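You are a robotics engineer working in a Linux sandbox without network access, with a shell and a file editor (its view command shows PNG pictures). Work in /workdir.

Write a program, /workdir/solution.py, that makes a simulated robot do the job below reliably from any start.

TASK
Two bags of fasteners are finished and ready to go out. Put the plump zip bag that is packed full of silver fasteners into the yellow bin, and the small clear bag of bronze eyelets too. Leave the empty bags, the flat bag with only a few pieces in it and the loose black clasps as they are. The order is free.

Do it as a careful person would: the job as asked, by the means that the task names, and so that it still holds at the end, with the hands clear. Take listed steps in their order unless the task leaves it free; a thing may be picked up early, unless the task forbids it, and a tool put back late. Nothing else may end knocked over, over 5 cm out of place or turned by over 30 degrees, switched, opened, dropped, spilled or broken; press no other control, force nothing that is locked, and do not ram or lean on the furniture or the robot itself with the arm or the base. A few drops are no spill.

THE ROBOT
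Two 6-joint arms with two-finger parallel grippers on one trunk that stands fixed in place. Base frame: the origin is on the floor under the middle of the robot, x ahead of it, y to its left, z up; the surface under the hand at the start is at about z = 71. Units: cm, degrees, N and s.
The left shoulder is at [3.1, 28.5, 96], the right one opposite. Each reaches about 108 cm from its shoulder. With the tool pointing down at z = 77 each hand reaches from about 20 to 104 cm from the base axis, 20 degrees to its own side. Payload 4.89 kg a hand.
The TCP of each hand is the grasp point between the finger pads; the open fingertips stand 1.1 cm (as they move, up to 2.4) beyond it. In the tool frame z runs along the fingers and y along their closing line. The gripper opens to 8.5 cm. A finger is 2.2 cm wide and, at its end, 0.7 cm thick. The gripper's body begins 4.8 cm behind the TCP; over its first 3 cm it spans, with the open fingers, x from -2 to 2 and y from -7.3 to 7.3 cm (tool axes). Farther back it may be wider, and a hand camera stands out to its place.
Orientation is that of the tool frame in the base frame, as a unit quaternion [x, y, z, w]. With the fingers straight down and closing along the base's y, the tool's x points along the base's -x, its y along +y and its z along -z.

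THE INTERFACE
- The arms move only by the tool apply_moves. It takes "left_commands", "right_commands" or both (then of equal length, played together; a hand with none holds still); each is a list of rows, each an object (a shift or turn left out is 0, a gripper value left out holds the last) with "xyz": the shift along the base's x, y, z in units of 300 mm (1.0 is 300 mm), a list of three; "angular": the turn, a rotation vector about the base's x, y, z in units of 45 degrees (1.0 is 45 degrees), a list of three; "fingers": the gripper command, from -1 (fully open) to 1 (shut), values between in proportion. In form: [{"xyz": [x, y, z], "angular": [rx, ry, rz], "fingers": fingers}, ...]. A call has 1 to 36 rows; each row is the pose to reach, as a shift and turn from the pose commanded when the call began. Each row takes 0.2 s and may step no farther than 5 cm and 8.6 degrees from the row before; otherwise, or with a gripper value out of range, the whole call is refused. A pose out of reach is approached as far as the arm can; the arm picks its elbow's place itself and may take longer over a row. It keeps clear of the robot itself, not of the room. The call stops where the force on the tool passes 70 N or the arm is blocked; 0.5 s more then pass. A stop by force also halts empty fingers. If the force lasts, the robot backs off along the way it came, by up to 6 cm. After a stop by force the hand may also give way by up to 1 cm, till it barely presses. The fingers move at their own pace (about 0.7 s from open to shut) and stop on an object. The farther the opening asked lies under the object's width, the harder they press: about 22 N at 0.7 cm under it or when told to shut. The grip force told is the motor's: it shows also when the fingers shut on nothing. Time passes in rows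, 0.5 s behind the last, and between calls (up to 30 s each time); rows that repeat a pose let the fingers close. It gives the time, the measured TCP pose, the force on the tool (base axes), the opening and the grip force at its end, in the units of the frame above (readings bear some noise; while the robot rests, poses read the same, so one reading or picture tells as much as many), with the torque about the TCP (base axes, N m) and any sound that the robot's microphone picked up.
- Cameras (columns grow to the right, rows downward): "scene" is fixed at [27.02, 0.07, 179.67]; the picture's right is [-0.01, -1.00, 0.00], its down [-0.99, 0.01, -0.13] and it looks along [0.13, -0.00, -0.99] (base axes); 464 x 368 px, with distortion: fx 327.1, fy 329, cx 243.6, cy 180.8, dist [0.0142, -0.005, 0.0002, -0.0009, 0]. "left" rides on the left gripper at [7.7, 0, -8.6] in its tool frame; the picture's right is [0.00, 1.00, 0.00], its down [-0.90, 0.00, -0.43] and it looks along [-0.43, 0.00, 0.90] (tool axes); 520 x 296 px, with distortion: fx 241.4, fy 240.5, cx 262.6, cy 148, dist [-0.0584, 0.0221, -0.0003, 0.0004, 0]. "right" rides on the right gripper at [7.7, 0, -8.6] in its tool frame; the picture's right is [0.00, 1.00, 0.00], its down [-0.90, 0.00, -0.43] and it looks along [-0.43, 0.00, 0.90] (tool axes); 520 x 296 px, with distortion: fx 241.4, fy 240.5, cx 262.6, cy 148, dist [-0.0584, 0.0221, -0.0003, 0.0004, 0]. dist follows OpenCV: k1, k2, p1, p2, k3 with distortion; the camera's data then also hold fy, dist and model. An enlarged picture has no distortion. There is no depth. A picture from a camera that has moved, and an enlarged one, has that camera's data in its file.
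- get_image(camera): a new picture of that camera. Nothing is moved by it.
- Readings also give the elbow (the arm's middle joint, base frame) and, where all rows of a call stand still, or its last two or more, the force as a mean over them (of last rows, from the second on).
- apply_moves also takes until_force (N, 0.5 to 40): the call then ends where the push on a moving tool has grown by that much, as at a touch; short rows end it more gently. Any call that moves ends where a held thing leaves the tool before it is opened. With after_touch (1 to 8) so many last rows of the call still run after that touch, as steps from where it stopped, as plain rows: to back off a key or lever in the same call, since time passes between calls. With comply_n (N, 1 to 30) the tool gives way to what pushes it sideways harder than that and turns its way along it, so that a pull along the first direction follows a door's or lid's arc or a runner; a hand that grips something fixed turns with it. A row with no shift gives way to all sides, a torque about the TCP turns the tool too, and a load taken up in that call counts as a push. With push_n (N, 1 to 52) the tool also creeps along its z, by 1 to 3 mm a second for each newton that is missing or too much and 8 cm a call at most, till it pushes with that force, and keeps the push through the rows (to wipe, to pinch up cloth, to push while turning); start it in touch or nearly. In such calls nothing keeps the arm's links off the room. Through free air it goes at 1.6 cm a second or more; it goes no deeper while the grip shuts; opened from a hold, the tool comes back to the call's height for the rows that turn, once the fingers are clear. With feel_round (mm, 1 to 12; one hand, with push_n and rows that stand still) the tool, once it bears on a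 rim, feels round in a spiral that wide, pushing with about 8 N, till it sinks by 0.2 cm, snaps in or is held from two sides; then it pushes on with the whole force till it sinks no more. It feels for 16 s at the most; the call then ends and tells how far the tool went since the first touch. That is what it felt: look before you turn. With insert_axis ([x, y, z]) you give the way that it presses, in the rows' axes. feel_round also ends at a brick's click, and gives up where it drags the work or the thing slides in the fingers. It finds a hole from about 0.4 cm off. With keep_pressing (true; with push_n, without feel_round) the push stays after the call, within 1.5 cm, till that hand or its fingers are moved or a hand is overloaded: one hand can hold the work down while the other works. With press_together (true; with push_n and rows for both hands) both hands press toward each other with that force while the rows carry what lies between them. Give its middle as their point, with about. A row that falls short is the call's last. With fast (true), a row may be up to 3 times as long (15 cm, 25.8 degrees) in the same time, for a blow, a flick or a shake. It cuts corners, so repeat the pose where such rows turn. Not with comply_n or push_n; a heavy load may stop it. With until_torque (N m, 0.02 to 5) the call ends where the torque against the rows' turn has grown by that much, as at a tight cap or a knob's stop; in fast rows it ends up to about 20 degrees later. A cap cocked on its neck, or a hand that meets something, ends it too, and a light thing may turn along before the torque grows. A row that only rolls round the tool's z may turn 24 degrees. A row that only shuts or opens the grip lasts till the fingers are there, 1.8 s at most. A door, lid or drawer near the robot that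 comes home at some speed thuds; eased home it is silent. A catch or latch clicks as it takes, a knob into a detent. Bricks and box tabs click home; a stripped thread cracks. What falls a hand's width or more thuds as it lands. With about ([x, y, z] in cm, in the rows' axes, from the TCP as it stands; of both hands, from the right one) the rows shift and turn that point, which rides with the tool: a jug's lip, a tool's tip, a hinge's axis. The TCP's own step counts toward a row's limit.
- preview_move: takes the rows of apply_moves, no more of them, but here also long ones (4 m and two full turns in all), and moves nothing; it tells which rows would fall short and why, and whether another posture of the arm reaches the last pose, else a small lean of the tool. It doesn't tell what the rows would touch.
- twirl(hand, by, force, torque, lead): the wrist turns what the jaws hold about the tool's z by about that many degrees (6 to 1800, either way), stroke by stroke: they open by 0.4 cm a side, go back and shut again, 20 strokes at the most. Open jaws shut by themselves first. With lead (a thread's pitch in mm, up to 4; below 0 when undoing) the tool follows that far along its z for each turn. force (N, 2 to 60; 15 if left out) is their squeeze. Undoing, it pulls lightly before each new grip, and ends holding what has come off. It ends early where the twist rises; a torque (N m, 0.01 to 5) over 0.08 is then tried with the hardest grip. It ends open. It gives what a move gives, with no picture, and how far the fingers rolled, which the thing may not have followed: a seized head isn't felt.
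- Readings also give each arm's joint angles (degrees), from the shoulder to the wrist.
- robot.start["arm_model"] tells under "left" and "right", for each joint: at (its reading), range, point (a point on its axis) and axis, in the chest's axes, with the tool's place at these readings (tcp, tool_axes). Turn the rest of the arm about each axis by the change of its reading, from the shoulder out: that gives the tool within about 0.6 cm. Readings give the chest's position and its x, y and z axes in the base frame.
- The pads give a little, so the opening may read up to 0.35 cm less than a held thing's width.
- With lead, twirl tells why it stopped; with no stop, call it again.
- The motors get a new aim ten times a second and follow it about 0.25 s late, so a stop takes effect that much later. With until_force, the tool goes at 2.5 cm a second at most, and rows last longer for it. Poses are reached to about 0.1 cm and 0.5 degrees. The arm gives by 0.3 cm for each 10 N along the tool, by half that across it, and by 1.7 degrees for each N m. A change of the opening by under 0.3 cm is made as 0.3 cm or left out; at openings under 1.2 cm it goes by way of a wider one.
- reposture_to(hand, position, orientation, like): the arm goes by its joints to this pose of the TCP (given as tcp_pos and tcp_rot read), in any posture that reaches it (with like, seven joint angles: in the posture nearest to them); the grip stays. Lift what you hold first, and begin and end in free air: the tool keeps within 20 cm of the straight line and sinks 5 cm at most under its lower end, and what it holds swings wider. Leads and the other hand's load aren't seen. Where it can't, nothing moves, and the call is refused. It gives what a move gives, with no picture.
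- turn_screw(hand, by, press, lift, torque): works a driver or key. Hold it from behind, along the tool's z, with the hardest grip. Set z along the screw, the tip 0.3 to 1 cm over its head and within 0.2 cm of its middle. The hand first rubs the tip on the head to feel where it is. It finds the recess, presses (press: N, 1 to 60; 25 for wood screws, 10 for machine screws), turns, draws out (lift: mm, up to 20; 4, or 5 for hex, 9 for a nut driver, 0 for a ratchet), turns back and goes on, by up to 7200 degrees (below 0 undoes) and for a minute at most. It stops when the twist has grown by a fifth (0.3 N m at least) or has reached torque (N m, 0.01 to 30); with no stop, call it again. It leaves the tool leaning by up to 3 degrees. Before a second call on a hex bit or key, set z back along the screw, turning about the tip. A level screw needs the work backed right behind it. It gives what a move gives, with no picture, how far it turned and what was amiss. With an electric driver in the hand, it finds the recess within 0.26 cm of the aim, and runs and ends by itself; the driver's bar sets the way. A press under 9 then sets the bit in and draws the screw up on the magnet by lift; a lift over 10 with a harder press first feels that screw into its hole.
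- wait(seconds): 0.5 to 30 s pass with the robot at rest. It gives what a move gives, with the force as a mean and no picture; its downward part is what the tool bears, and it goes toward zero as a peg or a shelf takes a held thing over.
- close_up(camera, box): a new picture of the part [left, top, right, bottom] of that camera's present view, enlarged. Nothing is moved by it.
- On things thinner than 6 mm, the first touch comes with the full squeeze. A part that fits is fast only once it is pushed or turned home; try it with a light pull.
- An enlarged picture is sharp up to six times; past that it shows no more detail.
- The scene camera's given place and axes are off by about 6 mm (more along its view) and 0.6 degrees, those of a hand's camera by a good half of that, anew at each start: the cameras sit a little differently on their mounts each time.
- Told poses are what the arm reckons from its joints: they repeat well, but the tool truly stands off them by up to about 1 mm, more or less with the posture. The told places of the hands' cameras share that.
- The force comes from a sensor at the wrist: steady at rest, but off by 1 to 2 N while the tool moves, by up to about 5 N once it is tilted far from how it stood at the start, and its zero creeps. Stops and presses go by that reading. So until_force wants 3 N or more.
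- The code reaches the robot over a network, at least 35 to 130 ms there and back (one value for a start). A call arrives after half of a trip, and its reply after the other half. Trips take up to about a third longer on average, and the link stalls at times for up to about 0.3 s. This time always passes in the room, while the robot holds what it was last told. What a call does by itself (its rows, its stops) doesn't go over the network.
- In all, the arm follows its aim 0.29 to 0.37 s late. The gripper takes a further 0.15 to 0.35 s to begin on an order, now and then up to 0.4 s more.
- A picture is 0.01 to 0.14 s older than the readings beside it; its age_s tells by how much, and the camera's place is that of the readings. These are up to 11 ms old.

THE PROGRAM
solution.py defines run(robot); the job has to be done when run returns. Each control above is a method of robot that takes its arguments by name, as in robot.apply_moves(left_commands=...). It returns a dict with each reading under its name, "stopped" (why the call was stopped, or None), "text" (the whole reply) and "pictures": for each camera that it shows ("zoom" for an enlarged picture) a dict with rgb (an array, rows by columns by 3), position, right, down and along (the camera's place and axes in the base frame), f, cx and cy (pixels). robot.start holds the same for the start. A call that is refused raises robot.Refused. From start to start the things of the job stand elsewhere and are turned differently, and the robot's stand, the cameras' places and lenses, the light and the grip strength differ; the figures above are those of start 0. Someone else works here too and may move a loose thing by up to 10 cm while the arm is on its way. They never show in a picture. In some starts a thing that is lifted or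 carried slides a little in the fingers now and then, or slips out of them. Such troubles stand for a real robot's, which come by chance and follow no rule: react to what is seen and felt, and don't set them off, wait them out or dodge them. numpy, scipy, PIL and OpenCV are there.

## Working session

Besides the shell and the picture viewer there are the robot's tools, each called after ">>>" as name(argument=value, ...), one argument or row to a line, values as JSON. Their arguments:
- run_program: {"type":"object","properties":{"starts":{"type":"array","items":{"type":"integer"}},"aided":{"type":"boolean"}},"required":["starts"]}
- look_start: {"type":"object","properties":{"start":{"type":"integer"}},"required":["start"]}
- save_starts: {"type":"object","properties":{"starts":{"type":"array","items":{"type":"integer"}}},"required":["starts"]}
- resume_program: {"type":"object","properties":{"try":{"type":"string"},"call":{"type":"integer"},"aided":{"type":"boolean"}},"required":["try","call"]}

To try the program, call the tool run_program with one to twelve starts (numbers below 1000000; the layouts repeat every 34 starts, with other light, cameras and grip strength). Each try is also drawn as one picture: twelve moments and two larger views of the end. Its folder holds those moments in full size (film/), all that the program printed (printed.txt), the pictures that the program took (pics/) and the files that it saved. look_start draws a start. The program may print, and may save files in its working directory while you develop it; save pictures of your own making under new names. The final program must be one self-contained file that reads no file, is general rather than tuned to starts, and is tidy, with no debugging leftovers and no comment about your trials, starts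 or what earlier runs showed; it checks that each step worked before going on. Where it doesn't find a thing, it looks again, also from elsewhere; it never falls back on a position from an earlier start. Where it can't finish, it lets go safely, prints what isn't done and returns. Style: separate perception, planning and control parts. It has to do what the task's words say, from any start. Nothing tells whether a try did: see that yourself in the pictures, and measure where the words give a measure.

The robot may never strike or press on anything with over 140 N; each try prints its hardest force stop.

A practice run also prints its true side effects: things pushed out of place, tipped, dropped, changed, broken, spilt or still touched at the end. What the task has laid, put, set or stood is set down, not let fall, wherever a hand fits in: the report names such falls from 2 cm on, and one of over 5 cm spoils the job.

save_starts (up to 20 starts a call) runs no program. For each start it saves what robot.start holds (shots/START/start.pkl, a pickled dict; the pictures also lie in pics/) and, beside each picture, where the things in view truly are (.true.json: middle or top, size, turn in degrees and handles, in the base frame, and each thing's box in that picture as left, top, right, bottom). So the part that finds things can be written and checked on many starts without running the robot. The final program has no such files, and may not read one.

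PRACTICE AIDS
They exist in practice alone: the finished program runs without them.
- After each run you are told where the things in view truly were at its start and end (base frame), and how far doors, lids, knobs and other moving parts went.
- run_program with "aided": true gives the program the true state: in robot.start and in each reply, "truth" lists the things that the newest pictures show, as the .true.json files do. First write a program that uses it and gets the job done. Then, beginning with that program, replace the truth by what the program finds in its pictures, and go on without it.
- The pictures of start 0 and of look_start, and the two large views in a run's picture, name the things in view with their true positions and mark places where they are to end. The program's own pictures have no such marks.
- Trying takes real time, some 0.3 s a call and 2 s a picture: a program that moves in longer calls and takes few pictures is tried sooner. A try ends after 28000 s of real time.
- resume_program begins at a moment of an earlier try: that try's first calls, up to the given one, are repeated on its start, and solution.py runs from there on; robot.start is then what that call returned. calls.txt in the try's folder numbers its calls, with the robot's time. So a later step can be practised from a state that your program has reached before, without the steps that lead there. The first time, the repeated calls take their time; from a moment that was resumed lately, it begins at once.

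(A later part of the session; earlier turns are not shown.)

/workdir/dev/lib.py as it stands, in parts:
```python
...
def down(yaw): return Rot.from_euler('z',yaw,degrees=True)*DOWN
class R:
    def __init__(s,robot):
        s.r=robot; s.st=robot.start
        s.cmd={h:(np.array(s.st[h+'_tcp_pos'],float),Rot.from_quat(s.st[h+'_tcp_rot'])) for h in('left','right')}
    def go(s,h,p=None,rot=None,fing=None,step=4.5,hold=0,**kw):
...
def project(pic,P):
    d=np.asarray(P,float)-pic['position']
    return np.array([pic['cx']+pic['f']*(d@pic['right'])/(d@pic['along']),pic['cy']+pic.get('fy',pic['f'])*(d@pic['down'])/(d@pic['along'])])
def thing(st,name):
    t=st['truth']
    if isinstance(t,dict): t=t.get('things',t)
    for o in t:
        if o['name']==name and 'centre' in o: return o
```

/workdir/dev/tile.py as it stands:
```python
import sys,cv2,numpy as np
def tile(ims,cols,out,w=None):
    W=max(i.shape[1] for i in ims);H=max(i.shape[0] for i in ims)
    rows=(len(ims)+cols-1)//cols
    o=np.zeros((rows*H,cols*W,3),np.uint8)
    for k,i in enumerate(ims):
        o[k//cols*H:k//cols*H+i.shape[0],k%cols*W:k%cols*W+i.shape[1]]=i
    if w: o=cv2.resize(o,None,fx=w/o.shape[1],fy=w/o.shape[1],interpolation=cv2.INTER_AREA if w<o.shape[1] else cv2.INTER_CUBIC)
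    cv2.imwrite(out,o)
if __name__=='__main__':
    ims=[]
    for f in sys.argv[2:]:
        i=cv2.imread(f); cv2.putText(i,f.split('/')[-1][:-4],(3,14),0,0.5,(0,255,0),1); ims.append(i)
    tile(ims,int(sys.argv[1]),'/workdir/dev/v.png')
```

View /workdir/dev/v.png

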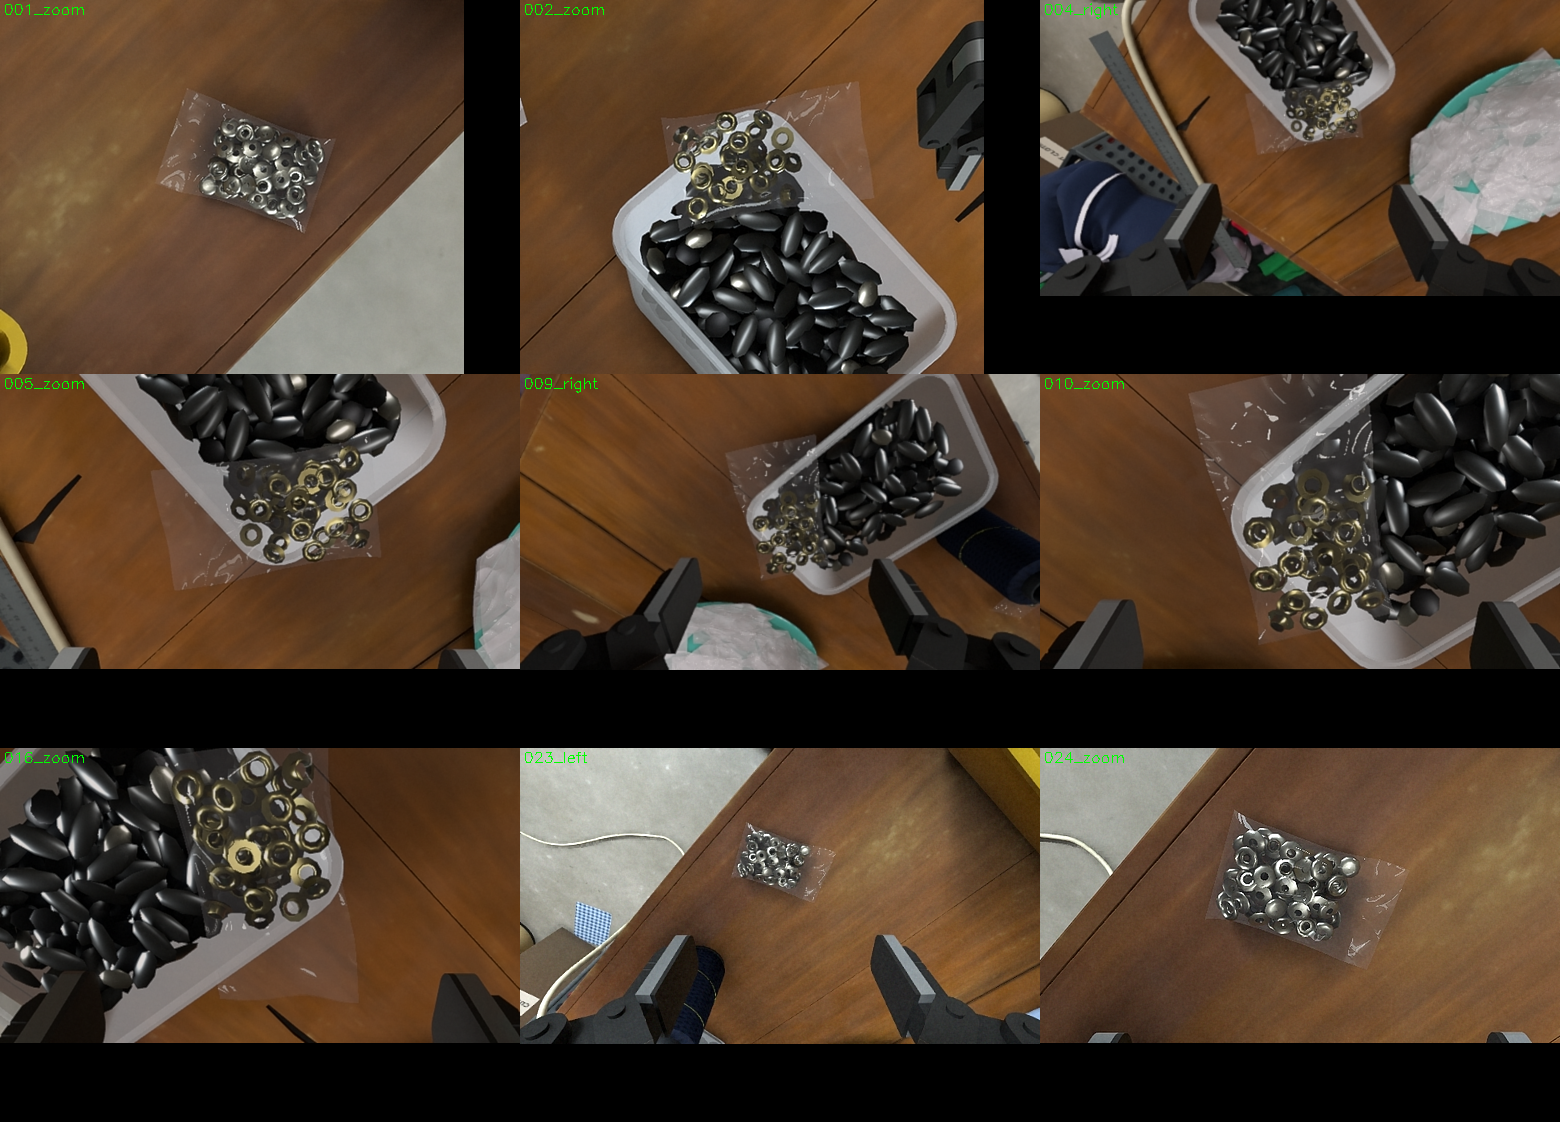

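```bash
cd /workdir; cat dev/lib.py > solution.py; cat >> solution.py <<'E'
def zoom(robot,h,c,k=3):
    z=robot.get_image(camera=h)
    u,v=project(z['pictures'][h],c)
    w,hh=260/k,148/k
    u=np.clip(u,w,520-w); v=np.clip(v,hh,296-hh)
    robot.close_up(camera=h,box=[int(u-w),int(v-hh),int(u+w),int(v+hh)])
def run(robot):
    r=R(robot)
    eb=thing(robot.start,'bronze eyelet bag'); c=np.array(eb['centre'])
    # fingertip reach
    r.go('left',[55,12,80],down(0))
    for f in (-1,-0.65,-0.3,0.2,1):
        r.go('left',[55,12,74.5],down(0),fing=f,hold=4)
        r.go('left',[55,12,71],down(0),step=0.2,until_force=3)
        st=robot.wait(seconds=0.5); r.st=st; print('   rest',st['left_tcp_pos'],st['left_force'],st['left_finger_gap'])
        r.go('left',[55,12,74.5],down(0))
    r.go('left',[50,35,98],down(0),fing=-1)
    # side views
    for yaw in (100,10,55):
        r.go('right',[62,-35,100],down(yaw))
        a=np.radians(yaw); d=np.array([np.cos(a),np.sin(a),0]); side=np.array([-d[1],d[0],0])
        rot=Rot.from_rotvec(-side*np.radians(45))*down(yaw)
        p=c-d*13+[0,0,8.5]
        if yaw==10: p=c-d*10+[0,0,10]
        r.go('right',p+[0,0,10],rot)
        r.go('right',p,rot)
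        zoom(robot,'right',c)
        r.go('right',p+[0,0,10],rot)
E
```

```text
(no output)
```

>>> run_program(
  starts=[0],
  aided=true,
)

```text
start 0: the program ran to its end; ended at 63 s after 40 calls; force stops 0; side effects: none; picture: runs/005_start0/film.png
truly, at the start (base frame, cm): filled snap bag middle [41.0, -3.8, 71.9], turned -19.0 degrees; dispatch bin top [30.6, 22.9, 71.4], turned -37.0 degrees; bronze eyelet bag middle [74.6, -18.8, 79.6], turned -170.0 degrees; clasp tub middle [68.0, -19.6, 75.0], turned 130.0 degrees; navy thread cone middle [54.0, -13.8, 76.6], turned 135.0 degrees; stray snap socket middle [52.9, 33.1, 71.2], turned 135.0 degrees; dished antique brass button middle [42.6, 34.1, 71.3], turned 155.0 degrees; empty zip bag middle [74.0, 12.9, 73.1]; empty zip bag middle [72.5, 8.5, 73.0]; dispatch bin middle [30.6, 22.9, 75.0], turned -37.0 degrees; pearl-faced button middle [43.2, 36.2, 71.3], turned -105.0 degrees; dark-faced brass button middle [40.7, 35.1, 71.3], turned -145.0 degrees; snap tray middle [66.2, 36.5, 73.5], turned 132.0 degrees; snap stud middle [70.6, 31.3, 71.6], turned 55.0 degrees; part-filled zip bag middle [70.8, 31.5, 71.6]; snap socket middle [70.1, 32.6, 71.6], turned 95.0 degrees
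truly, at the end (base frame, cm): filled snap bag middle [41.0, -3.8, 71.9], turned -19.0 degrees; dispatch bin top [30.6, 22.9, 71.4], turned -37.0 degrees; bronze eyelet bag middle [74.6, -18.8, 79.6], turned -170.0 degrees; clasp tub middle [68.0, -19.6, 75.0], turned 130.0 degrees; stray snap socket middle [52.9, 33.1, 71.2], turned 135.0 degrees; pearl-faced button middle [43.2, 36.2, 71.3], turned -105.0 degrees; dished antique brass button middle [42.6, 34.1, 71.3], turned 155.0 degrees; small button middle [49.5, 42.5, 71.2], turned -101.0 degrees; small button middle [48.1, 43.3, 71.2], turned -132.0 degrees; small button middle [46.7, 42.8, 71.2], turned 135.0 degrees; bright brass button middle [41.2, 37.3, 71.3], turned -125.0 degrees; small button middle [49.4, 44.0, 71.2], turned -70.0 degrees; dark-faced brass button middle [40.7, 35.1, 71.3], turned -145.0 degrees; small button middle [46.6, 44.5, 71.2], turned 166.0 degrees; small button middle [48.0, 44.9, 71.2], turned -39.0 degrees; small button middle [49.5, 45.5, 71.2], turned 85.0 degrees
] [0.4, 0.3, -0.3] gap 5.52 0.1 None []
left [55. 12. 71.] -> [55.03, 12.07, 73.02] [0.4, 0.1, 0.6] gap 5.52 0.1 stopped in row 10 (left hand): the force on the tool changed by as much as was asked; the commanded pose now lies on the row's line, as far along as the tool got []
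   rest [55.03, 12.07, 73.02] [0.6, 0.0, 0.3] 5.52
left [55.  12.  74.5] -> [54.95, 11.95, 74.46] [0.0, -0.1, -0.5] gap 5.52 0.0 None []
left [55.  12.  74.5] -> [55.04, 12.03, 74.56] [0.3, 0.7, -0.2] gap 3.44 0.1 None []
left [55. 12. 71.] -> [55.06, 12.02, 73.32] [0.8, 0.1, 0.1] gap 3.44 0.1 stopped in row 8 (left hand): the force on the tool changed by as much as was asked; the commanded pose now lies on the row's line, as far along as the tool got []
   rest [55.06, 12.02, 73.32] [0.2, 0.6, 0.3] 3.44
left [55.  12.  74.5] -> [54.94, 12.03, 74.48] [0.5, 0.0, -0.5] gap 3.44 0.1 None []
left [55.  12.  74.5] -> [55.07, 12.02, 74.51] [0.6, 0.2, -0.4] gap 0.0 16.1 None []
left [55. 12. 71.] -> [55.0, 11.95, 73.43] [0.4, -0.3, 0.2] gap 0.0 15.7 stopped in row 8 (left hand): the force on the tool changed by as much as was asked; the commanded pose now lies on the row's line, as far along as the tool got []
   rest [55.0, 11.95, 73.43] [0.4, -0.1, -0.1] 0.0
left [55.  12.  74.5] -> [54.99, 12.05, 74.51] [0.4, 0.1, -0.5] gap 0.0 16.2 None []
left [50. 35. 98.] -> [50.01, 34.95, 97.98] [0.3, -0.2, -0.5] gap 8.48 0.1 None []
right [ 62. -35. 100.] -> [61.91, -35.04, 99.99] [-0.1, 0.1, -0.4] gap 8.51 0.0 None []
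right [ 76.9 -31.6  98.1] -> [76.9, -31.58, 98.08] [-1.0, 0.6, -1.6] gap 8.51 0.0 None []
right [ 76.9 -31.6  88.1] -> [76.91, -31.58, 88.14] [-0.7, 0.4, -0.9] gap 8.51 0.0 None []
right [ 76.9 -31.6  98.1] -> [76.82, -31.64, 98.09] [-0.8, 0.2, -1.6] gap 8.51 0.1 None []
right [ 62. -35. 100.] -> [62.02, -35.0, 100.01] [-0.6, -0.3, -0.5] gap 8.51 0.1 None []
right [ 64.8 -20.5  99.6] -> [64.77, -20.6, 99.59] [-2.0, -2.6, -0.1] gap 8.51 0.1 None []
right [ 64.8 -20.5  89.6] -> [64.73, -20.52, 89.58] [-2.0, -2.2, -0.3] gap 8.51 0.1 None []
right [ 64.8 -20.5  99.6] -> [64.73, -20.52, 99.58] [-2.3, -2.2, -0.4] gap 8.51 0.0 None []
right [ 62. -35. 100.] -> [61.96, -34.97, 100.1] [-0.2, 0.1, 0.0] gap 8.51 0.0 None []
right [ 67.1 -29.4  98.1] -> [67.19, -29.49, 98.07] [-2.2, -1.1, -1.0] gap 8.51 0.0 None []
right [ 67.1 -29.4  88.1] -> [67.15, -29.41, 88.07] [-2.5, -1.3, -1.4] gap 8.51 0.0 None []
right [ 67.1 -29.4  98.1] -> [67.11, -29.46, 98.1] [-2.0, -0.6, -1.4] gap 8.51 0.1 None []
```

```bash
cd /workdir; grep rest runs/005_start0/printed.txt; cd runs/005_start0/pics; python3 /workdir/dev/tile.py 3 0[0-9][1-9]_right.png 0[1-9]0_right.png *_zoom.png 2>&1 || python3 /workdir/dev/tile.py 3 $(ls *_right.png | tail -3) *_zoom.png
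```

```text
   rest [55.01, 11.97, 72.12] [0.2, -0.1, 0.1] 8.51
   rest [55.09, 11.97, 72.63] [0.3, -0.3, 0.1] 7.04
   rest [55.03, 12.07, 73.02] [0.6, 0.0, 0.3] 5.52
   rest [55.06, 12.02, 73.32] [0.2, 0.6, 0.3] 3.44
   rest [55.0, 11.95, 73.43] [0.4, -0.1, -0.1] 0.0
```

View /workdir/dev/v.png

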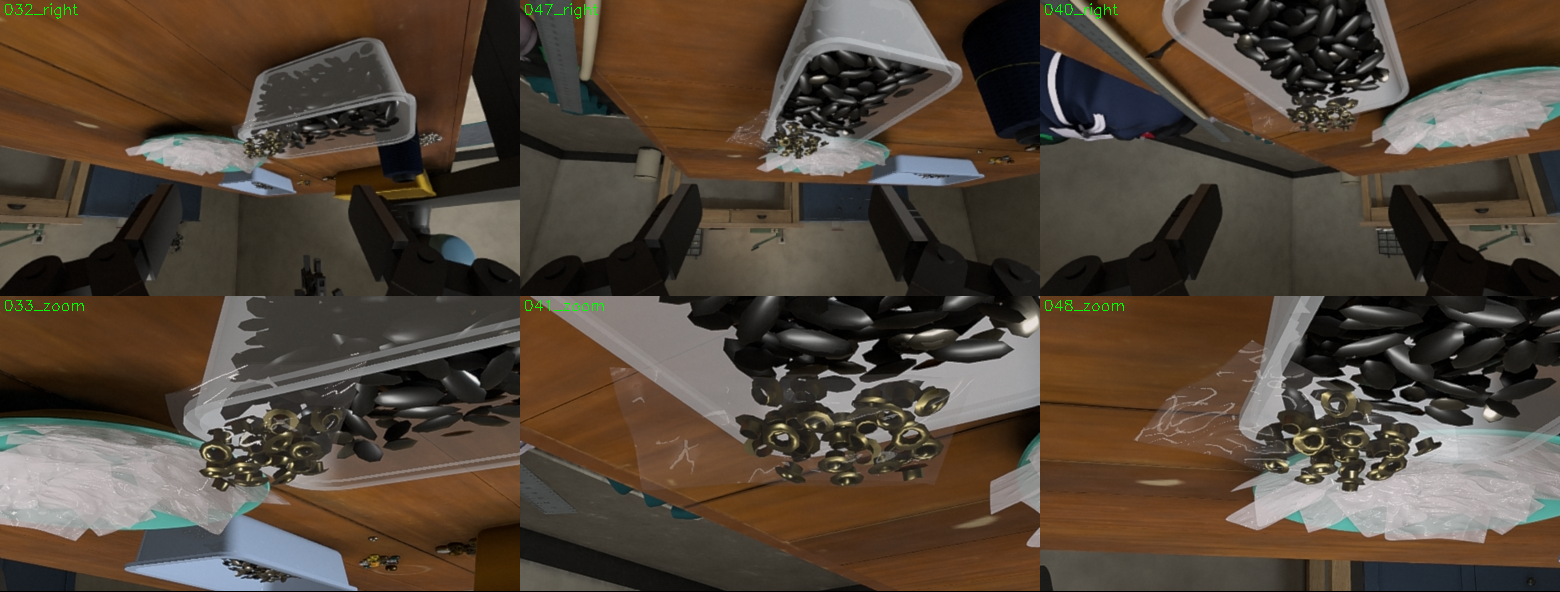

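```bash
cd /workdir; sed -i 's/^        print(h,np.round(p,1).*/        s.log.append(f"{h} {np.round(p,1)} -> {s.st[h+'"'"'_tcp_pos'"'"']} F{s.st[h+'"'"'_force'"'"']} gap {s.st[h+'"'"'_finger_gap'"'"']} {s.st[h+'"'"'_grip_force'"'"']} {str(s.st['"'"'stopped'"'"'])[:90]} "+" ".join(f"{o['"'"'name'"'"'][:6]}{o['"'"'centre'"'"']},{o['"'"'yaw'"'"']},{o['"'"'tilt'"'"']}" for o in s.st.get("truth",[]) if "centre" in o and o["name"] in ("filled snap bag","bronze eyelet bag"))+" ".join(l for l in s.st["text"].split("\\n") if "sound" in l or "heard" in l)); open("log.txt","w").write("\\n".join(s.log))/; s/s.r=robot; s.st=robot.start/s.r=robot; s.st=robot.start; s.log=[]/' dev/lib.py; cat dev/lib.py > solution.py; cat >> solution.py <<'E'
def wrap(a): return (a+180)%360-180
def azim(h,p):
    b=np.array([6,42 if h=='left' else -42]); d=np.array(p[:2])-b
    return np.degrees(np.arctan2(d[1],d[0])+(1 if h=='left' else -1)*np.arcsin(13.5/np.linalg.norm(d)))
def run(robot):
    r=R(robot); yaw={'left':0,'right':0}
    def go(h,p,y,**k):
        y0=yaw[h]; p0=np.array(r.st[h+'_tcp_pos'])
        if abs(y-y0)>150: r.go(h,(p0+p)/2,down((y+y0)/2))
        yaw[h]=y; return r.go(h,p,down(y),**k)
    park={'left':[35,62,100],'right':[35,-62,100]}
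    go('left',park['left'],0); go('right',park['right'],0)
    for k,name in enumerate(('filled snap bag','bronze eyelet bag')):
        st=robot.get_image(camera='scene')
        o=thing(st,name); c=np.array(o['centre'])
        h='right' if np.hypot(c[0]-6,c[1]+42)<78 or k==1 else 'left'
        go(h,c+[0,0,20],0)
        st=robot.get_image(camera=h); o=thing(st,name); c=np.array(o['centre'])
        a=np.radians(o['yaw']); ey=np.array([-np.sin(a),np.cos(a),0])
        g=c-ey*(1.1 if k==0 else 1.5)
        az=azim(h,g); y=az+wrap(o['yaw']+90-az)
        if abs(y-az)>90: y=az+wrap(y+180-az)
        g[2]=73.4 if k==0 else 81.25
        go(h,g+[0,0,8],y,fing=-0.7)
        robot.get_image(camera=h)
        go(h,g,y,step=0.5,until_force=5)
        robot.get_image(camera=h)
        go(h,g,y,fing=1,hold=5)
        robot.get_image(camera=h)
        go(h,[g[0],g[1],88],y,step=2)
        st=robot.get_image(camera=h)
        st=robot.get_image(camera='scene')
        b=[t for t in st['truth'] if t['name']=='dispatch bin'][0]; bc=np.array(b.get('top',b.get('centre')))
        a=np.radians(b['yaw']); ey=np.array([-np.sin(a),np.cos(a),0])
        p=bc+ey*(3.6 if k==0 else -3.6); az=azim(h,p); y=az+wrap(b['yaw']-az)
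        if abs(y-az)>90: y=az+wrap(y+180-az)
        p[2]=88; go(h,p,y)
        robot.get_image(camera=h)
        p[2]=76; go(h,p,y,step=2)
        p[2]=73; st=go(h,p,y,step=0.3,until_force=4)
        p=np.array(st[h+'_tcp_pos'])
        go(h,p,y,fing=-0.6,hold=3)
        robot.get_image(camera=h)
        p[2]=90; go(h,p,y,step=3)
        robot.get_image(camera=h)
        go(h,park[h],0,fing=-1)
E
```

```text
(no output)
```

>>> run_program(
  starts=[0,1],
  aided=true,
)

```text
start 0: the program crashed; ended at 19 s after 10 calls; force stops 0; side effects: full bag is still touched; picture: runs/006_start0/film.png
truly, at the start (base frame, cm): filled snap bag middle [41.0, -3.8, 71.9], turned -19.0 degrees; dispatch bin top [30.6, 22.9, 71.4], turned -37.0 degrees; bronze eyelet bag middle [74.6, -18.8, 79.6], turned -170.0 degrees; clasp tub middle [68.0, -19.6, 75.0], turned 130.0 degrees; navy thread cone middle [54.0, -13.8, 76.6], turned 135.0 degrees; stray snap socket middle [52.9, 33.1, 71.2], turned 135.0 degrees; dished antique brass button middle [42.6, 34.1, 71.3], turned 155.0 degrees; empty zip bag middle [74.0, 12.9, 73.1]; empty zip bag middle [72.5, 8.5, 73.0]; dispatch bin middle [30.6, 22.9, 75.0], turned -37.0 degrees; pearl-faced button middle [43.2, 36.2, 71.3], turned -105.0 degrees; dark-faced brass button middle [40.7, 35.1, 71.3], turned -145.0 degrees; snap tray middle [66.2, 36.5, 73.5], turned 132.0 degrees; snap stud middle [70.6, 31.3, 71.6], turned 55.0 degrees; part-filled zip bag middle [70.8, 31.5, 71.6]; snap socket middle [70.1, 32.6, 71.6], turned 95.0 degrees
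truly, at the end (base frame, cm): filled snap bag middle [41.0, -3.8, 72.0]; dispatch bin top [30.6, 22.9, 71.4], turned -37.0 degrees; bronze eyelet bag middle [74.6, -18.8, 79.6], turned -170.0 degrees; navy thread cone middle [54.0, -13.8, 76.6], turned 135.0 degrees; dispatch bin middle [30.6, 22.9, 75.0], turned -37.0 degrees; clasp tub middle [68.0, -19.6, 75.0], turned 130.0 degrees; brass cuff button middle [44.9, 49.3, 71.3], turned 135.0 degrees; small button middle [48.1, 49.4, 71.2], turned 116.0 degrees; small button middle [47.8, 47.9, 71.2], turned 54.0 degrees; small button middle [46.7, 46.9, 71.2], turned -8.0 degrees; empty zip bag middle [72.5, 8.5, 73.0]; small button middle [45.8, 45.8, 71.2], turned -163.0 degrees; small button middle [48.2, 46.4, 71.2], turned 23.0 degrees; small button middle [49.4, 47.3, 71.2], turned 147.0 degrees; small button middle [46.6, 44.5, 71.2], turned 166.0 degrees; small button middle [48.0, 44.9, 71.2], turned -39.0 degrees
Traceback (most recent call last):
  File "solution.py", line 56, in run
    go(h,g,y,fing=1,hold=5)
    ~~^^^^^^^^^^^^^^^^^^^^^
  File "solution.py", line 38, in go
    yaw[h]=y; return r.go(h,p,down(y),**k)
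                     ~~~~^^^^^^^^^^^^^^^^^
  File "solution.py", line 19, in go
    s.log.append(f"{h} {np.round(p,1)} -> {s.st[h+'_tcp_pos']} F{s.st[h+'_force']} gap {s.st[h+'_finger_gap']} {s.st[h+'_grip_force']} {str(s.st['stopped'])[:90]} "+" ".join(f"{o['name'][:6]}{o['centre']},{o['yaw']},{o['tilt']}" for o in s.st.get("truth",[]) if "centre" in o and o["name"] in ("filled snap bag","bronze eyelet bag"))+" ".join(l for l in s.st["text"].split("\n") if "sound" in l or "heard" in l)); open("log.txt","w").write("\n".join(s.log))
                                                                                                                                                                     ~~~~~~~~^^^^^^^^^^^^^^^^^^^^^^^^^^^^^^^^^^^^^^^^^^^^^^^^^^^^^^^^^^^^^^^^^^^^^^^^^^^^^^^^^^^^^^^^^^^^^^^^^^^^^^^^^^^^^^^^^^^^^^^^^^^^^^^^^^^^^^^^^^^^^^^^^^^^^^^^^^^^^^^^
  File "solution.py", line 19, in <genexpr>
    s.log.append(f"{h} {np.round(p,1)} -> {s.st[h+'_tcp_pos']} F{s.st[h+'_force']} gap {s.st[h+'_finger_gap']} {s.st[h+'_grip_force']} {str(s.st['stopped'])[:90]} "+" ".join(f"{o['name'][:6]}{o['centre']},{o['yaw']},{o['tilt']}" for o in s.st.get("truth",[]) if "centre" in o and o["name"] in ("filled snap bag","bronze eyelet bag"))+" ".join(l for l in s.st["text"].split("\n") if "sound" in l or "heard" in l)); open("log.txt","w").write("\n".join(s.log))
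                                                                                                                                                                                                              ~^^^^^^^
KeyError: 'yaw'

start 1: the program crashed; ended at 15 s after 8 calls; force stops 0; side effects: full bag is still touched; picture: runs/006_start1/film.png
truly, at the start (base frame, cm): filled snap bag middle [50.8, 26.7, 71.9], turned -58.0 degrees; dispatch bin top [34.2, 12.6, 71.4], turned 31.0 degrees; bronze eyelet bag middle [78.1, -15.2, 79.6], turned -170.0 degrees; snap tray middle [69.7, 40.0, 73.5], turned 132.0 degrees; navy thread cone middle [57.5, -10.2, 76.6], turned 135.0 degrees; stray snap socket middle [56.4, 36.6, 71.2], turned 135.0 degrees; snap socket middle [73.7, 36.1, 71.6], turned 95.0 degrees; snap stud middle [74.1, 34.9, 71.6], turned 55.0 degrees; part-filled zip bag middle [74.4, 35.0, 71.6]; snap stud middle [74.7, 36.9, 71.6], turned -25.0 degrees; snap socket middle [75.2, 35.6, 71.6], turned -65.0 degrees; snap socket middle [75.2, 34.1, 71.6], turned 15.0 degrees; snap socket middle [75.8, 37.7, 71.6], turned -145.0 degrees; snap stud middle [76.2, 36.4, 71.6], turned 175.0 degrees; snap stud middle [76.3, 34.9, 71.6], turned -105.0 degrees; snap socket middle [77.3, 35.6, 71.6], turned 135.0 degrees
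truly, at the end (base frame, cm): filled snap bag middle [50.8, 19.6, 71.7]; dispatch bin top [34.2, 12.6, 71.4], turned 31.0 degrees; bronze eyelet bag middle [78.1, -15.2, 79.6], turned -170.0 degrees; bright brass button middle [44.7, 35.0, 71.3], turned -165.0 degrees; dished antique brass button middle [46.1, 37.7, 71.3], turned 155.0 degrees; flat antique brass button middle [43.9, 36.7, 71.3], turned 135.0 degrees; stray snap socket middle [56.4, 36.6, 71.2], turned 135.0 degrees; dark-faced brass button middle [44.2, 38.6, 71.3], turned -145.0 degrees; pearl-faced button middle [46.8, 39.7, 71.3], turned -105.0 degrees; bright brass button middle [44.8, 40.8, 71.3], turned -125.0 degrees; flat antique brass button middle [42.6, 40.1, 71.3], turned 175.0 degrees; small button middle [50.2, 46.4, 71.2], turned 135.0 degrees; dispatch bin middle [34.2, 12.6, 75.0], turned 31.0 degrees; small button middle [51.7, 46.8, 71.2], turned -132.0 degrees; small button middle [50.2, 48.0, 71.2], turned 166.0 degrees; small button middle [51.5, 48.5, 71.2], turned -39.0 degrees
Traceback (most recent call last):
  File "solution.py", line 54, in run
    go(h,g,y,step=0.5,until_force=5)
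    ~~^^^^^^^^^^^^^^^^^^^^^^^^^^^^^^
  File "solution.py", line 38, in go
    yaw[h]=y; return r.go(h,p,down(y),**k)
                     ~~~~^^^^^^^^^^^^^^^^^
  File "solution.py", line 19, in go
    s.log.append(f"{h} {np.round(p,1)} -> {s.st[h+'_tcp_pos']} F{s.st[h+'_force']} gap {s.st[h+'_finger_gap']} {s.st[h+'_grip_force']} {str(s.st['stopped'])[:90]} "+" ".join(f"{o['name'][:6]}{o['centre']},{o['yaw']},{o['tilt']}" for o in s.st.get("truth",[]) if "centre" in o and o["name"] in ("filled snap bag","bronze eyelet bag"))+" ".join(l for l in s.st["text"].split("\n") if "sound" in l or "heard" in l)); open("log.txt","w").write("\n".join(s.log))
                                                                                                                                                                     ~~~~~~~~^^^^^^^^^^^^^^^^^^^^^^^^^^^^^^^^^^^^^^^^^^^^^^^^^^^^^^^^^^^^^^^^^^^^^^^^^^^^^^^^^^^^^^^^^^^^^^^^^^^^^^^^^^^^^^^^^^^^^^^^^^^^^^^^^^^^^^^^^^^^^^^^^^^^^^^^^^^^^^^^
  File "solution.py", line 19, in <genexpr>
    s.log.append(f"{h} {np.round(p,1)} -> {s.st[h+'_tcp_pos']} F{s.st[h+'_force']} gap {s.st[h+'_finger_gap']} {s.st[h+'_grip_force']} {str(s.st['stopped'])[:90]} "+" ".join(f"{o['name'][:6]}{o['centre']},{o['yaw']},{o['tilt']}" for o in s.st.get("truth",[]) if "centre" in o and o["name"] in ("filled snap bag","bronze eyelet bag"))+" ".join(l for l in s.st["text"].split("\n") if "sound" in l or "heard" in l)); open("log.txt","w").write("\n".join(s.log))
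                                                                                                                                                                                                              ~^^^^^^^
KeyError: 'yaw'
```

```bash
cd /workdir; ls runs/006_start1 runs/006_start1/pics | tr '\n' ' '; for s in 0 1; do cut -c1-250 runs/006_start$s/log.txt; echo; done; python3 dev/tile.py 3 $(ls runs/006_start0/pics/*right.png | tail -3) $(ls runs/006_start1/pics/*left.png | tail -2) $(ls runs/006_start1/film/* | tail -1)
```

```text
runs/006_start1: calls.txt film film.png log.txt pics printed.txt solution.py  runs/006_start1/pics: 000_left.json 000_left.png 000_right.json 000_right.png 000_scene.json 000_scene.png 004_scene.json 004_scene.png 006_left.json 006_left.png 008_left.json 008_left.png left [ 35.  62. 100.] -> [35.02, 62.0, 99.95] F[0.5, 0.2, -0.1] gap 8.51 0.1 None filled[41.0, -3.8, 71.9],-19.0,1 bronze[74.6, -18.8, 79.6],-170.0,10
right [ 35. -62. 100.] -> [34.97, -61.94, 99.97] F[-1.5, 0.3, 0.1] gap 8.51 0.1 None filled[41.0, -3.8, 71.9],-19.0,1 bronze[74.6, -18.8, 79.6],-170.0,10
right [41.  -3.8 91.9] -> [40.94, -3.87, 91.93] F[-0.6, -0.1, -0.2] gap 8.51 0.1 None filled[41.0, -3.8, 71.9],-19.0,1 bronze[74.6, -18.8, 79.6],-170.0,10
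right [40.6 -4.8 81.4] -> [40.72, -4.86, 81.44] F[-0.2, -0.1, -0.5] gap 7.2 0.1 None filled[41.0, -3.8, 71.9],-19.0,1 bronze[74.6, -18.8, 79.6],-170.0,10
right [40.6 -4.8 73.4] -> [40.63, -4.83, 73.38] F[-0.3, 0.0, -0.2] gap 7.2 0.2 None filled[41.0, -3.8, 71.9],-19.0,1 bronze[74.6, -18.8, 79.6],-170.0,10

left [ 35.  62. 100.] -> [35.01, 61.93, 99.96] F[-0.1, 0.1, 0.0] gap 8.53 0.2 None filled[50.8, 26.7, 71.9],-58.0,1 bronze[78.1, -15.2, 79.6],-170.0,10
right [ 35. -62. 100.] -> [35.01, -61.94, 99.99] F[0.1, -0.3, -0.1] gap 8.53 0.0 None filled[50.8, 26.7, 71.9],-58.0,1 bronze[78.1, -15.2, 79.6],-170.0,10
left [50.8 26.7 91.9] -> [50.73, 26.72, 91.93] F[0.3, -0.2, -0.4] gap 8.53 0.1 None filled[50.8, 26.7, 71.9],-58.0,1 bronze[78.1, -15.2, 79.6],-170.0,10
left [49.9 26.1 81.4] -> [49.96, 26.19, 81.43] F[0.4, 0.0, 0.3] gap 7.24 0.0 None filled[50.8, 26.7, 71.9],-58.0,1 bronze[78.1, -15.2, 79.6],-170.0,10
```

View /workdir/dev/v.png

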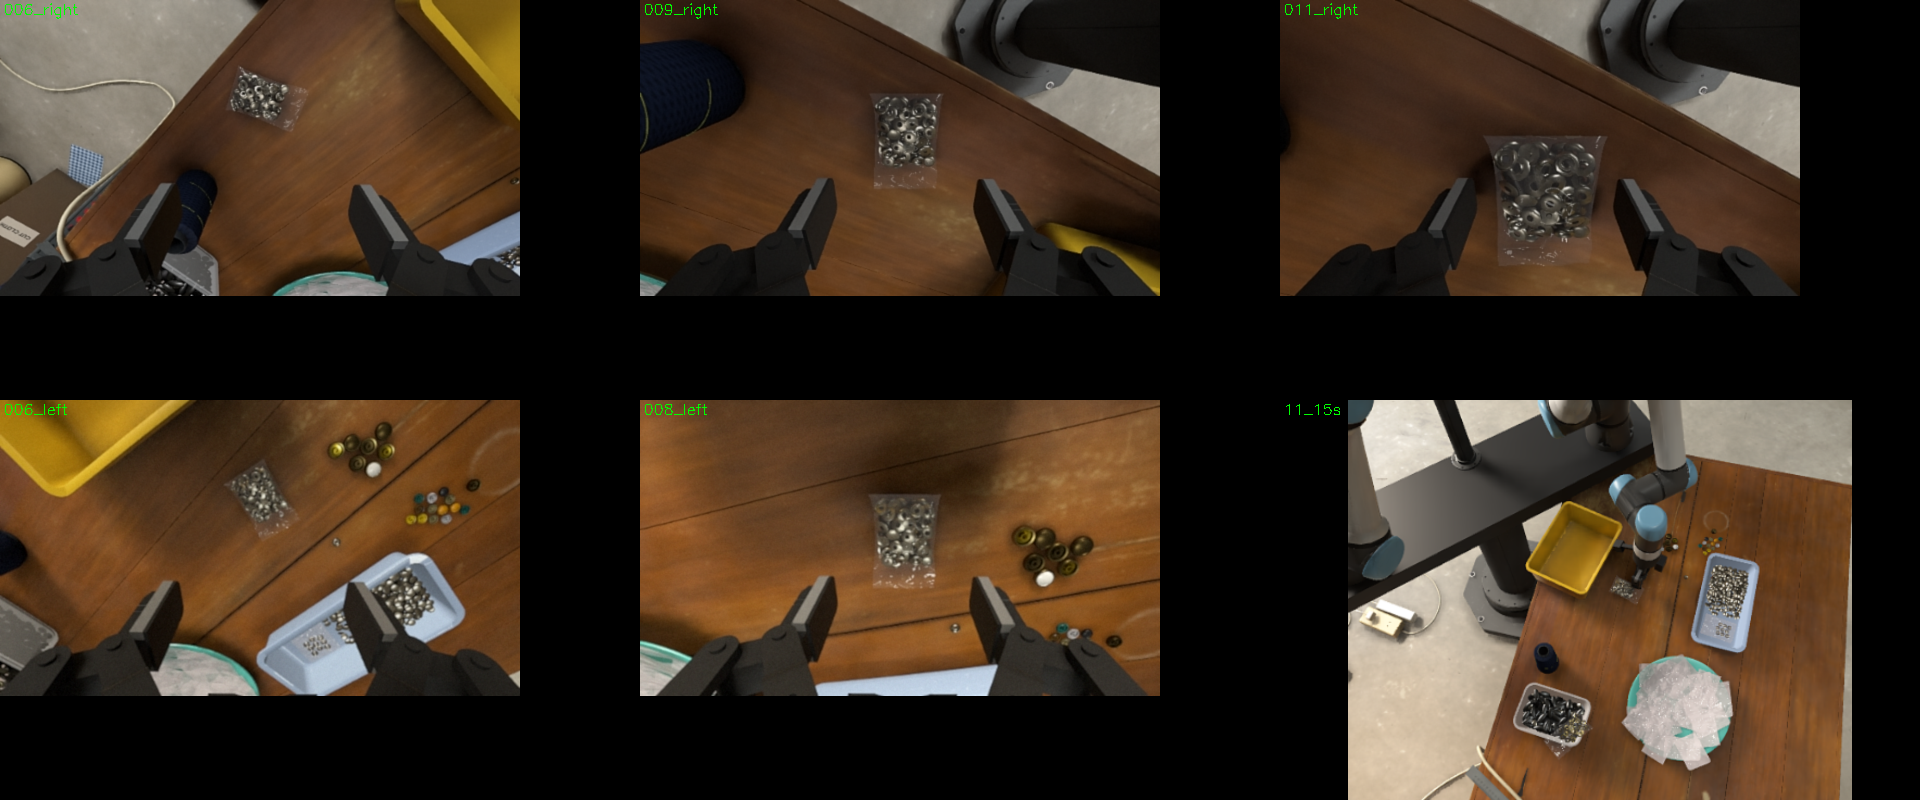

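```bash
cd /workdir; python3 - <<'E'
import re
for f in ('dev/lib.py','solution.py'):
    s=open(f).read()
    s=s.replace("{o['yaw']},{o['tilt']}","{o.get('yaw')},{o.get('tilt')},{o.get('foot_top_z')}{'' if 'yaw' in o else o}")
    open(f,'w').write(s)
E
```

```text
(no output)
```

>>> run_program(
  starts=[0],
  aided=true,
)

```text
start 0: the program ran to its end; ended at 75 s after 45 calls; force stops 0; side effects: none; picture: runs/007_start0/film.png
truly, at the start (base frame, cm): filled snap bag middle [41.0, -3.8, 71.9], turned -19.0 degrees; dispatch bin top [30.6, 22.9, 71.4], turned -37.0 degrees; bronze eyelet bag middle [74.6, -18.8, 79.6], turned -170.0 degrees; clasp tub middle [68.0, -19.6, 75.0], turned 130.0 degrees; navy thread cone middle [54.0, -13.8, 76.6], turned 135.0 degrees; stray snap socket middle [52.9, 33.1, 71.2], turned 135.0 degrees; dished antique brass button middle [42.6, 34.1, 71.3], turned 155.0 degrees; empty zip bag middle [74.0, 12.9, 73.1]; empty zip bag middle [72.5, 8.5, 73.0]; dispatch bin middle [30.6, 22.9, 75.0], turned -37.0 degrees; pearl-faced button middle [43.2, 36.2, 71.3], turned -105.0 degrees; dark-faced brass button middle [40.7, 35.1, 71.3], turned -145.0 degrees; snap tray middle [66.2, 36.5, 73.5], turned 132.0 degrees; snap stud middle [70.6, 31.3, 71.6], turned 55.0 degrees; part-filled zip bag middle [70.8, 31.5, 71.6]; snap socket middle [70.1, 32.6, 71.6], turned 95.0 degrees
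truly, at the end (base frame, cm): filled snap bag middle [32.0, 26.4, 72.4]; dispatch bin top [30.6, 22.9, 71.4], turned -37.0 degrees; bronze eyelet bag middle [28.0, 21.9, 72.5]; brass cuff button middle [44.9, 49.3, 71.3], turned 135.0 degrees; small button middle [48.1, 49.4, 71.2], turned 116.0 degrees; small button middle [47.8, 47.9, 71.2], turned 54.0 degrees; small button middle [46.7, 46.9, 71.2], turned -8.0 degrees; small button middle [45.8, 45.8, 71.2], turned -163.0 degrees; small button middle [48.2, 46.4, 71.2], turned 23.0 degrees; small button middle [49.4, 47.3, 71.2], turned 147.0 degrees; small button middle [46.6, 44.5, 71.2], turned 166.0 degrees; small button middle [48.0, 44.9, 71.2], turned -39.0 degrees; small button middle [49.5, 45.5, 71.2], turned 85.0 degrees; small button middle [46.7, 42.8, 71.2], turned 135.0 degrees; small button middle [48.1, 43.3, 71.2], turned -132.0 degrees; small button middle [49.4, 44.0, 71.2], turned -70.0 degrees
```

```bash
cd /workdir; sed -n '6,12p;17,26p' runs/007_start0/log.txt | sed "s/'name': '[a-z ]*', //g; s/None,None,None//g" | cut -c1-330; python3 dev/tile.py 3 $(ls runs/007_start0/pics/*right.png | tail -n +5 | sed -n '1,2p;4,5p;8,10p;12,13p')
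```

```text
right [40.6 -4.8 73.4] -> [40.59, -4.76, 73.47] F[0.0, -0.2, 1.4] gap 0.4 19.0 None filled[41.0, -3.8, 72.0],{'centre': [41.0, -3.8, 72.0], 'corners': [[38.1, -6.4, 71.6], [40.5, -8.0, 72.3], [44.3, -1.1, 71.3], [39.6, 0.3, 71.3]], 'top_z': 73.8} bronze[74.6, -18.8, 79.6],-170.0,10,[78.2, 81.0]
right [40.6 -4.8 88. ] -> [40.61, -4.89, 87.92] F[-0.9, -0.5, -0.7] gap 0.4 19.1 None filled[40.9, -4.0, 86.4],{'centre': [40.9, -4.0, 86.4], 'corners': [[38.2, -6.6, 85.8], [41.2, -7.9, 86.4], [44.0, -1.0, 85.5], [39.5, -0.2, 85.0]], 'top_z': 88.2} bronze[74.6, -18.8, 79.6],-170.0,10,[78.2, 81.0]
right [32.8 25.8 88. ] -> [32.78, 25.78, 88.0] F[-0.8, -0.2, -1.2] gap 0.4 19.3 None filled[31.9, 26.2, 86.4],{'centre': [31.9, 26.2, 86.4], 'corners': [[28.1, 25.5, 85.1], [33.9, 22.8, 86.0], [35.8, 25.6, 86.4], [29.4, 29.9, 85.5]], 'top_z': 88.2} bronze[74.6, -18.8, 79.6],-170.0,10,[78.2, 81.0]
right [32.8 25.8 76. ] -> [32.79, 25.82, 76.03] F[-0.7, -0.6, -0.3] gap 0.4 19.1 None filled[32.0, 26.2, 74.3],{'centre': [32.0, 26.2, 74.3], 'corners': [[28.1, 25.5, 73.0], [34.0, 22.8, 73.9], [35.8, 25.6, 74.4], [29.5, 30.0, 73.4]], 'top_z': 76.2} bronze[74.6, -18.8, 79.6],-170.0,10,[78.2, 81.0]
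right [32.8 25.8 73. ] -> [32.79, 25.8, 74.04] F[-0.8, -0.6, 0.8] gap 0.4 19.0 stopped in row 10 (right hand): the force on the tool changed by as much as was asked; the filled[31.9, 26.2, 72.4],{'centre': [31.9, 26.2, 72.4], 'corners': [[28.0, 25.4, 71.7], [33.9, 22.9, 71.9], [35.8, 25.6, 72.4], [29.5, 30.1, 71.6]], 'top_z': 74
right [32.8 25.8 74. ] -> [32.76, 25.77, 73.96] F[-0.7, 0.3, -0.4] gap 6.85 0.0 None filled[32.2, 26.7, 72.5],{'centre': [32.2, 26.7, 72.5], 'corners': [[27.6, 26.6, 72.3], [33.9, 22.7, 72.6], [36.1, 26.8, 71.5], [30.4, 31.0, 71.6]], 'top_z': 74.2} bronze[74.6, -18.8, 79.6],-170.0,10,[78.2, 81.0]
right [32.8 25.8 90. ] -> [32.81, 25.71, 90.03] F[-0.5, 0.2, -0.3] gap 6.85 0.1 None filled[32.0, 26.4, 72.4],{'centre': [32.0, 26.4, 72.4], 'corners': [[27.3, 26.4, 72.0], [33.6, 22.3, 72.5], [36.3, 26.5, 71.9], [30.2, 30.9, 71.7]], 'top_z': 74.1} bronze[74.6, -18.8, 79.6],-170.0,10,[78.2, 81.0]
right [ 74.3 -17.3  81.2] -> [74.3, -17.3, 81.2] F[-0.6, -0.2, 0.6] gap 0.29 17.4 None filled[32.0, 26.4, 72.4],{'centre': [32.0, 26.4, 72.4], 'corners': [[27.3, 26.4, 72.0], [33.6, 22.3, 72.5], [36.3, 26.5, 71.9], [30.2, 30.9, 71.7]], 'top_z': 74.1} bronze[74.0, -18.6, 79.4],{'centre': [74.0, -18.6, 79.4], 'corners': [[71.6, -2
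right [ 74.3 -17.3  88. ] -> [74.37, -17.32, 87.99] F[-0.6, 0.4, -0.6] gap 0.24 17.8 None filled[32.0, 26.4, 72.4],{'centre': [32.0, 26.4, 72.4], 'corners': [[27.3, 26.4, 72.0], [33.6, 22.3, 72.5], [36.3, 26.5, 71.9], [30.2, 30.9, 71.7]], 'top_z': 74.1} bronze[74.0, -18.7, 85.7],{'centre': [74.0, -18.7, 85.7], 'corners': [[71.6,
right [51.4  1.4 88. ] -> [51.39, 1.36, 87.97] F[-0.5, -0.3, -0.7] gap 0.24 17.9 None filled[32.0, 26.4, 72.4],{'centre': [32.0, 26.4, 72.4], 'corners': [[27.3, 26.4, 72.0], [33.6, 22.3, 72.5], [36.3, 26.5, 71.9], [30.2, 30.9, 71.7]], 'top_z': 74.1} bronze[52.8, 1.6, 85.5],{'centre': [52.8, 1.6, 85.5], 'corners': [[50.3, -2.6, 8
right [28.4 20.  88. ] -> [28.44, 20.05, 88.05] F[-0.7, -0.1, -0.5] gap 0.29 18.1 None filled[32.0, 26.4, 72.4],{'centre': [32.0, 26.4, 72.4], 'corners': [[27.3, 26.4, 72.0], [33.6, 22.3, 72.5], [36.3, 26.5, 71.9], [30.2, 30.9, 71.7]], 'top_z': 74.1} bronze[27.7, 21.3, 85.5],{'centre': [27.7, 21.3, 85.5], 'corners': [[23.2, 23.6
right [28.4 20.  76. ] -> [28.42, 19.96, 76.0] F[-0.6, -0.4, -0.1] gap 0.29 17.4 None filled[32.0, 26.4, 72.4],{'centre': [32.0, 26.4, 72.4], 'corners': [[27.3, 26.4, 72.0], [33.6, 22.3, 72.5], [36.3, 26.5, 71.9], [30.2, 30.9, 71.7]], 'top_z': 74.1} bronze[27.7, 21.2, 73.5],{'centre': [27.7, 21.2, 73.5], 'corners': [[23.2, 23.4,
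right [28.4 20.  73. ] -> [28.44, 19.96, 74.89] F[-1.3, -1.0, 2.7] gap 0.29 17.8 stopped in row 7 (right hand): the force on the tool changed by as much as was asked; the  filled[32.0, 26.4, 72.4],{'centre': [32.0, 26.4, 72.4], 'corners': [[27.3, 26.4, 72.0], [33.6, 22.3, 72.5], [36.3, 26.5, 71.9], [30.2, 30.9, 71.7]], 'top_z': 
right [28.4 20.  74.9] -> [28.44, 20.04, 74.76] F[-0.5, 0.0, -0.4] gap 6.8 0.1 None filled[32.0, 26.4, 72.4],{'centre': [32.0, 26.4, 72.4], 'corners': [[27.3, 26.4, 72.0], [33.6, 22.3, 72.5], [36.3, 26.5, 71.9], [30.2, 30.9, 71.7]], 'top_z': 74.1} bronze[28.2, 22.0, 72.6],{'centre': [28.2, 22.0, 72.6], 'corners': [[22.9, 23.3, 7
right [28.4 20.  90. ] -> [28.43, 19.97, 90.08] F[-0.6, 0.2, -0.2] gap 6.8 0.0 None filled[32.0, 26.4, 72.4],{'centre': [32.0, 26.4, 72.4], 'corners': [[27.3, 26.4, 72.0], [33.6, 22.3, 72.5], [36.3, 26.5, 71.9], [30.2, 30.9, 71.7]], 'top_z': 74.1} bronze[28.0, 21.9, 72.5],{'centre': [28.0, 21.9, 72.5], 'corners': [[22.3, 23.0, 7
right [ 35. -62. 100.] -> [34.98, -62.02, 99.94] F[-0.1, 0.2, -0.3] gap 8.48 0.1 None filled[32.0, 26.4, 72.4],{'centre': [32.0, 26.4, 72.4], 'corners': [[27.3, 26.4, 72.0], [33.6, 22.3, 72.5], [36.3, 26.5, 71.9], [30.2, 30.9, 71.7]], 'top_z': 74.1} bronze[28.0, 21.9, 72.5],{'centre': [28.0, 21.9, 72.5], 'corners': [[22.3, 23.0,
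```

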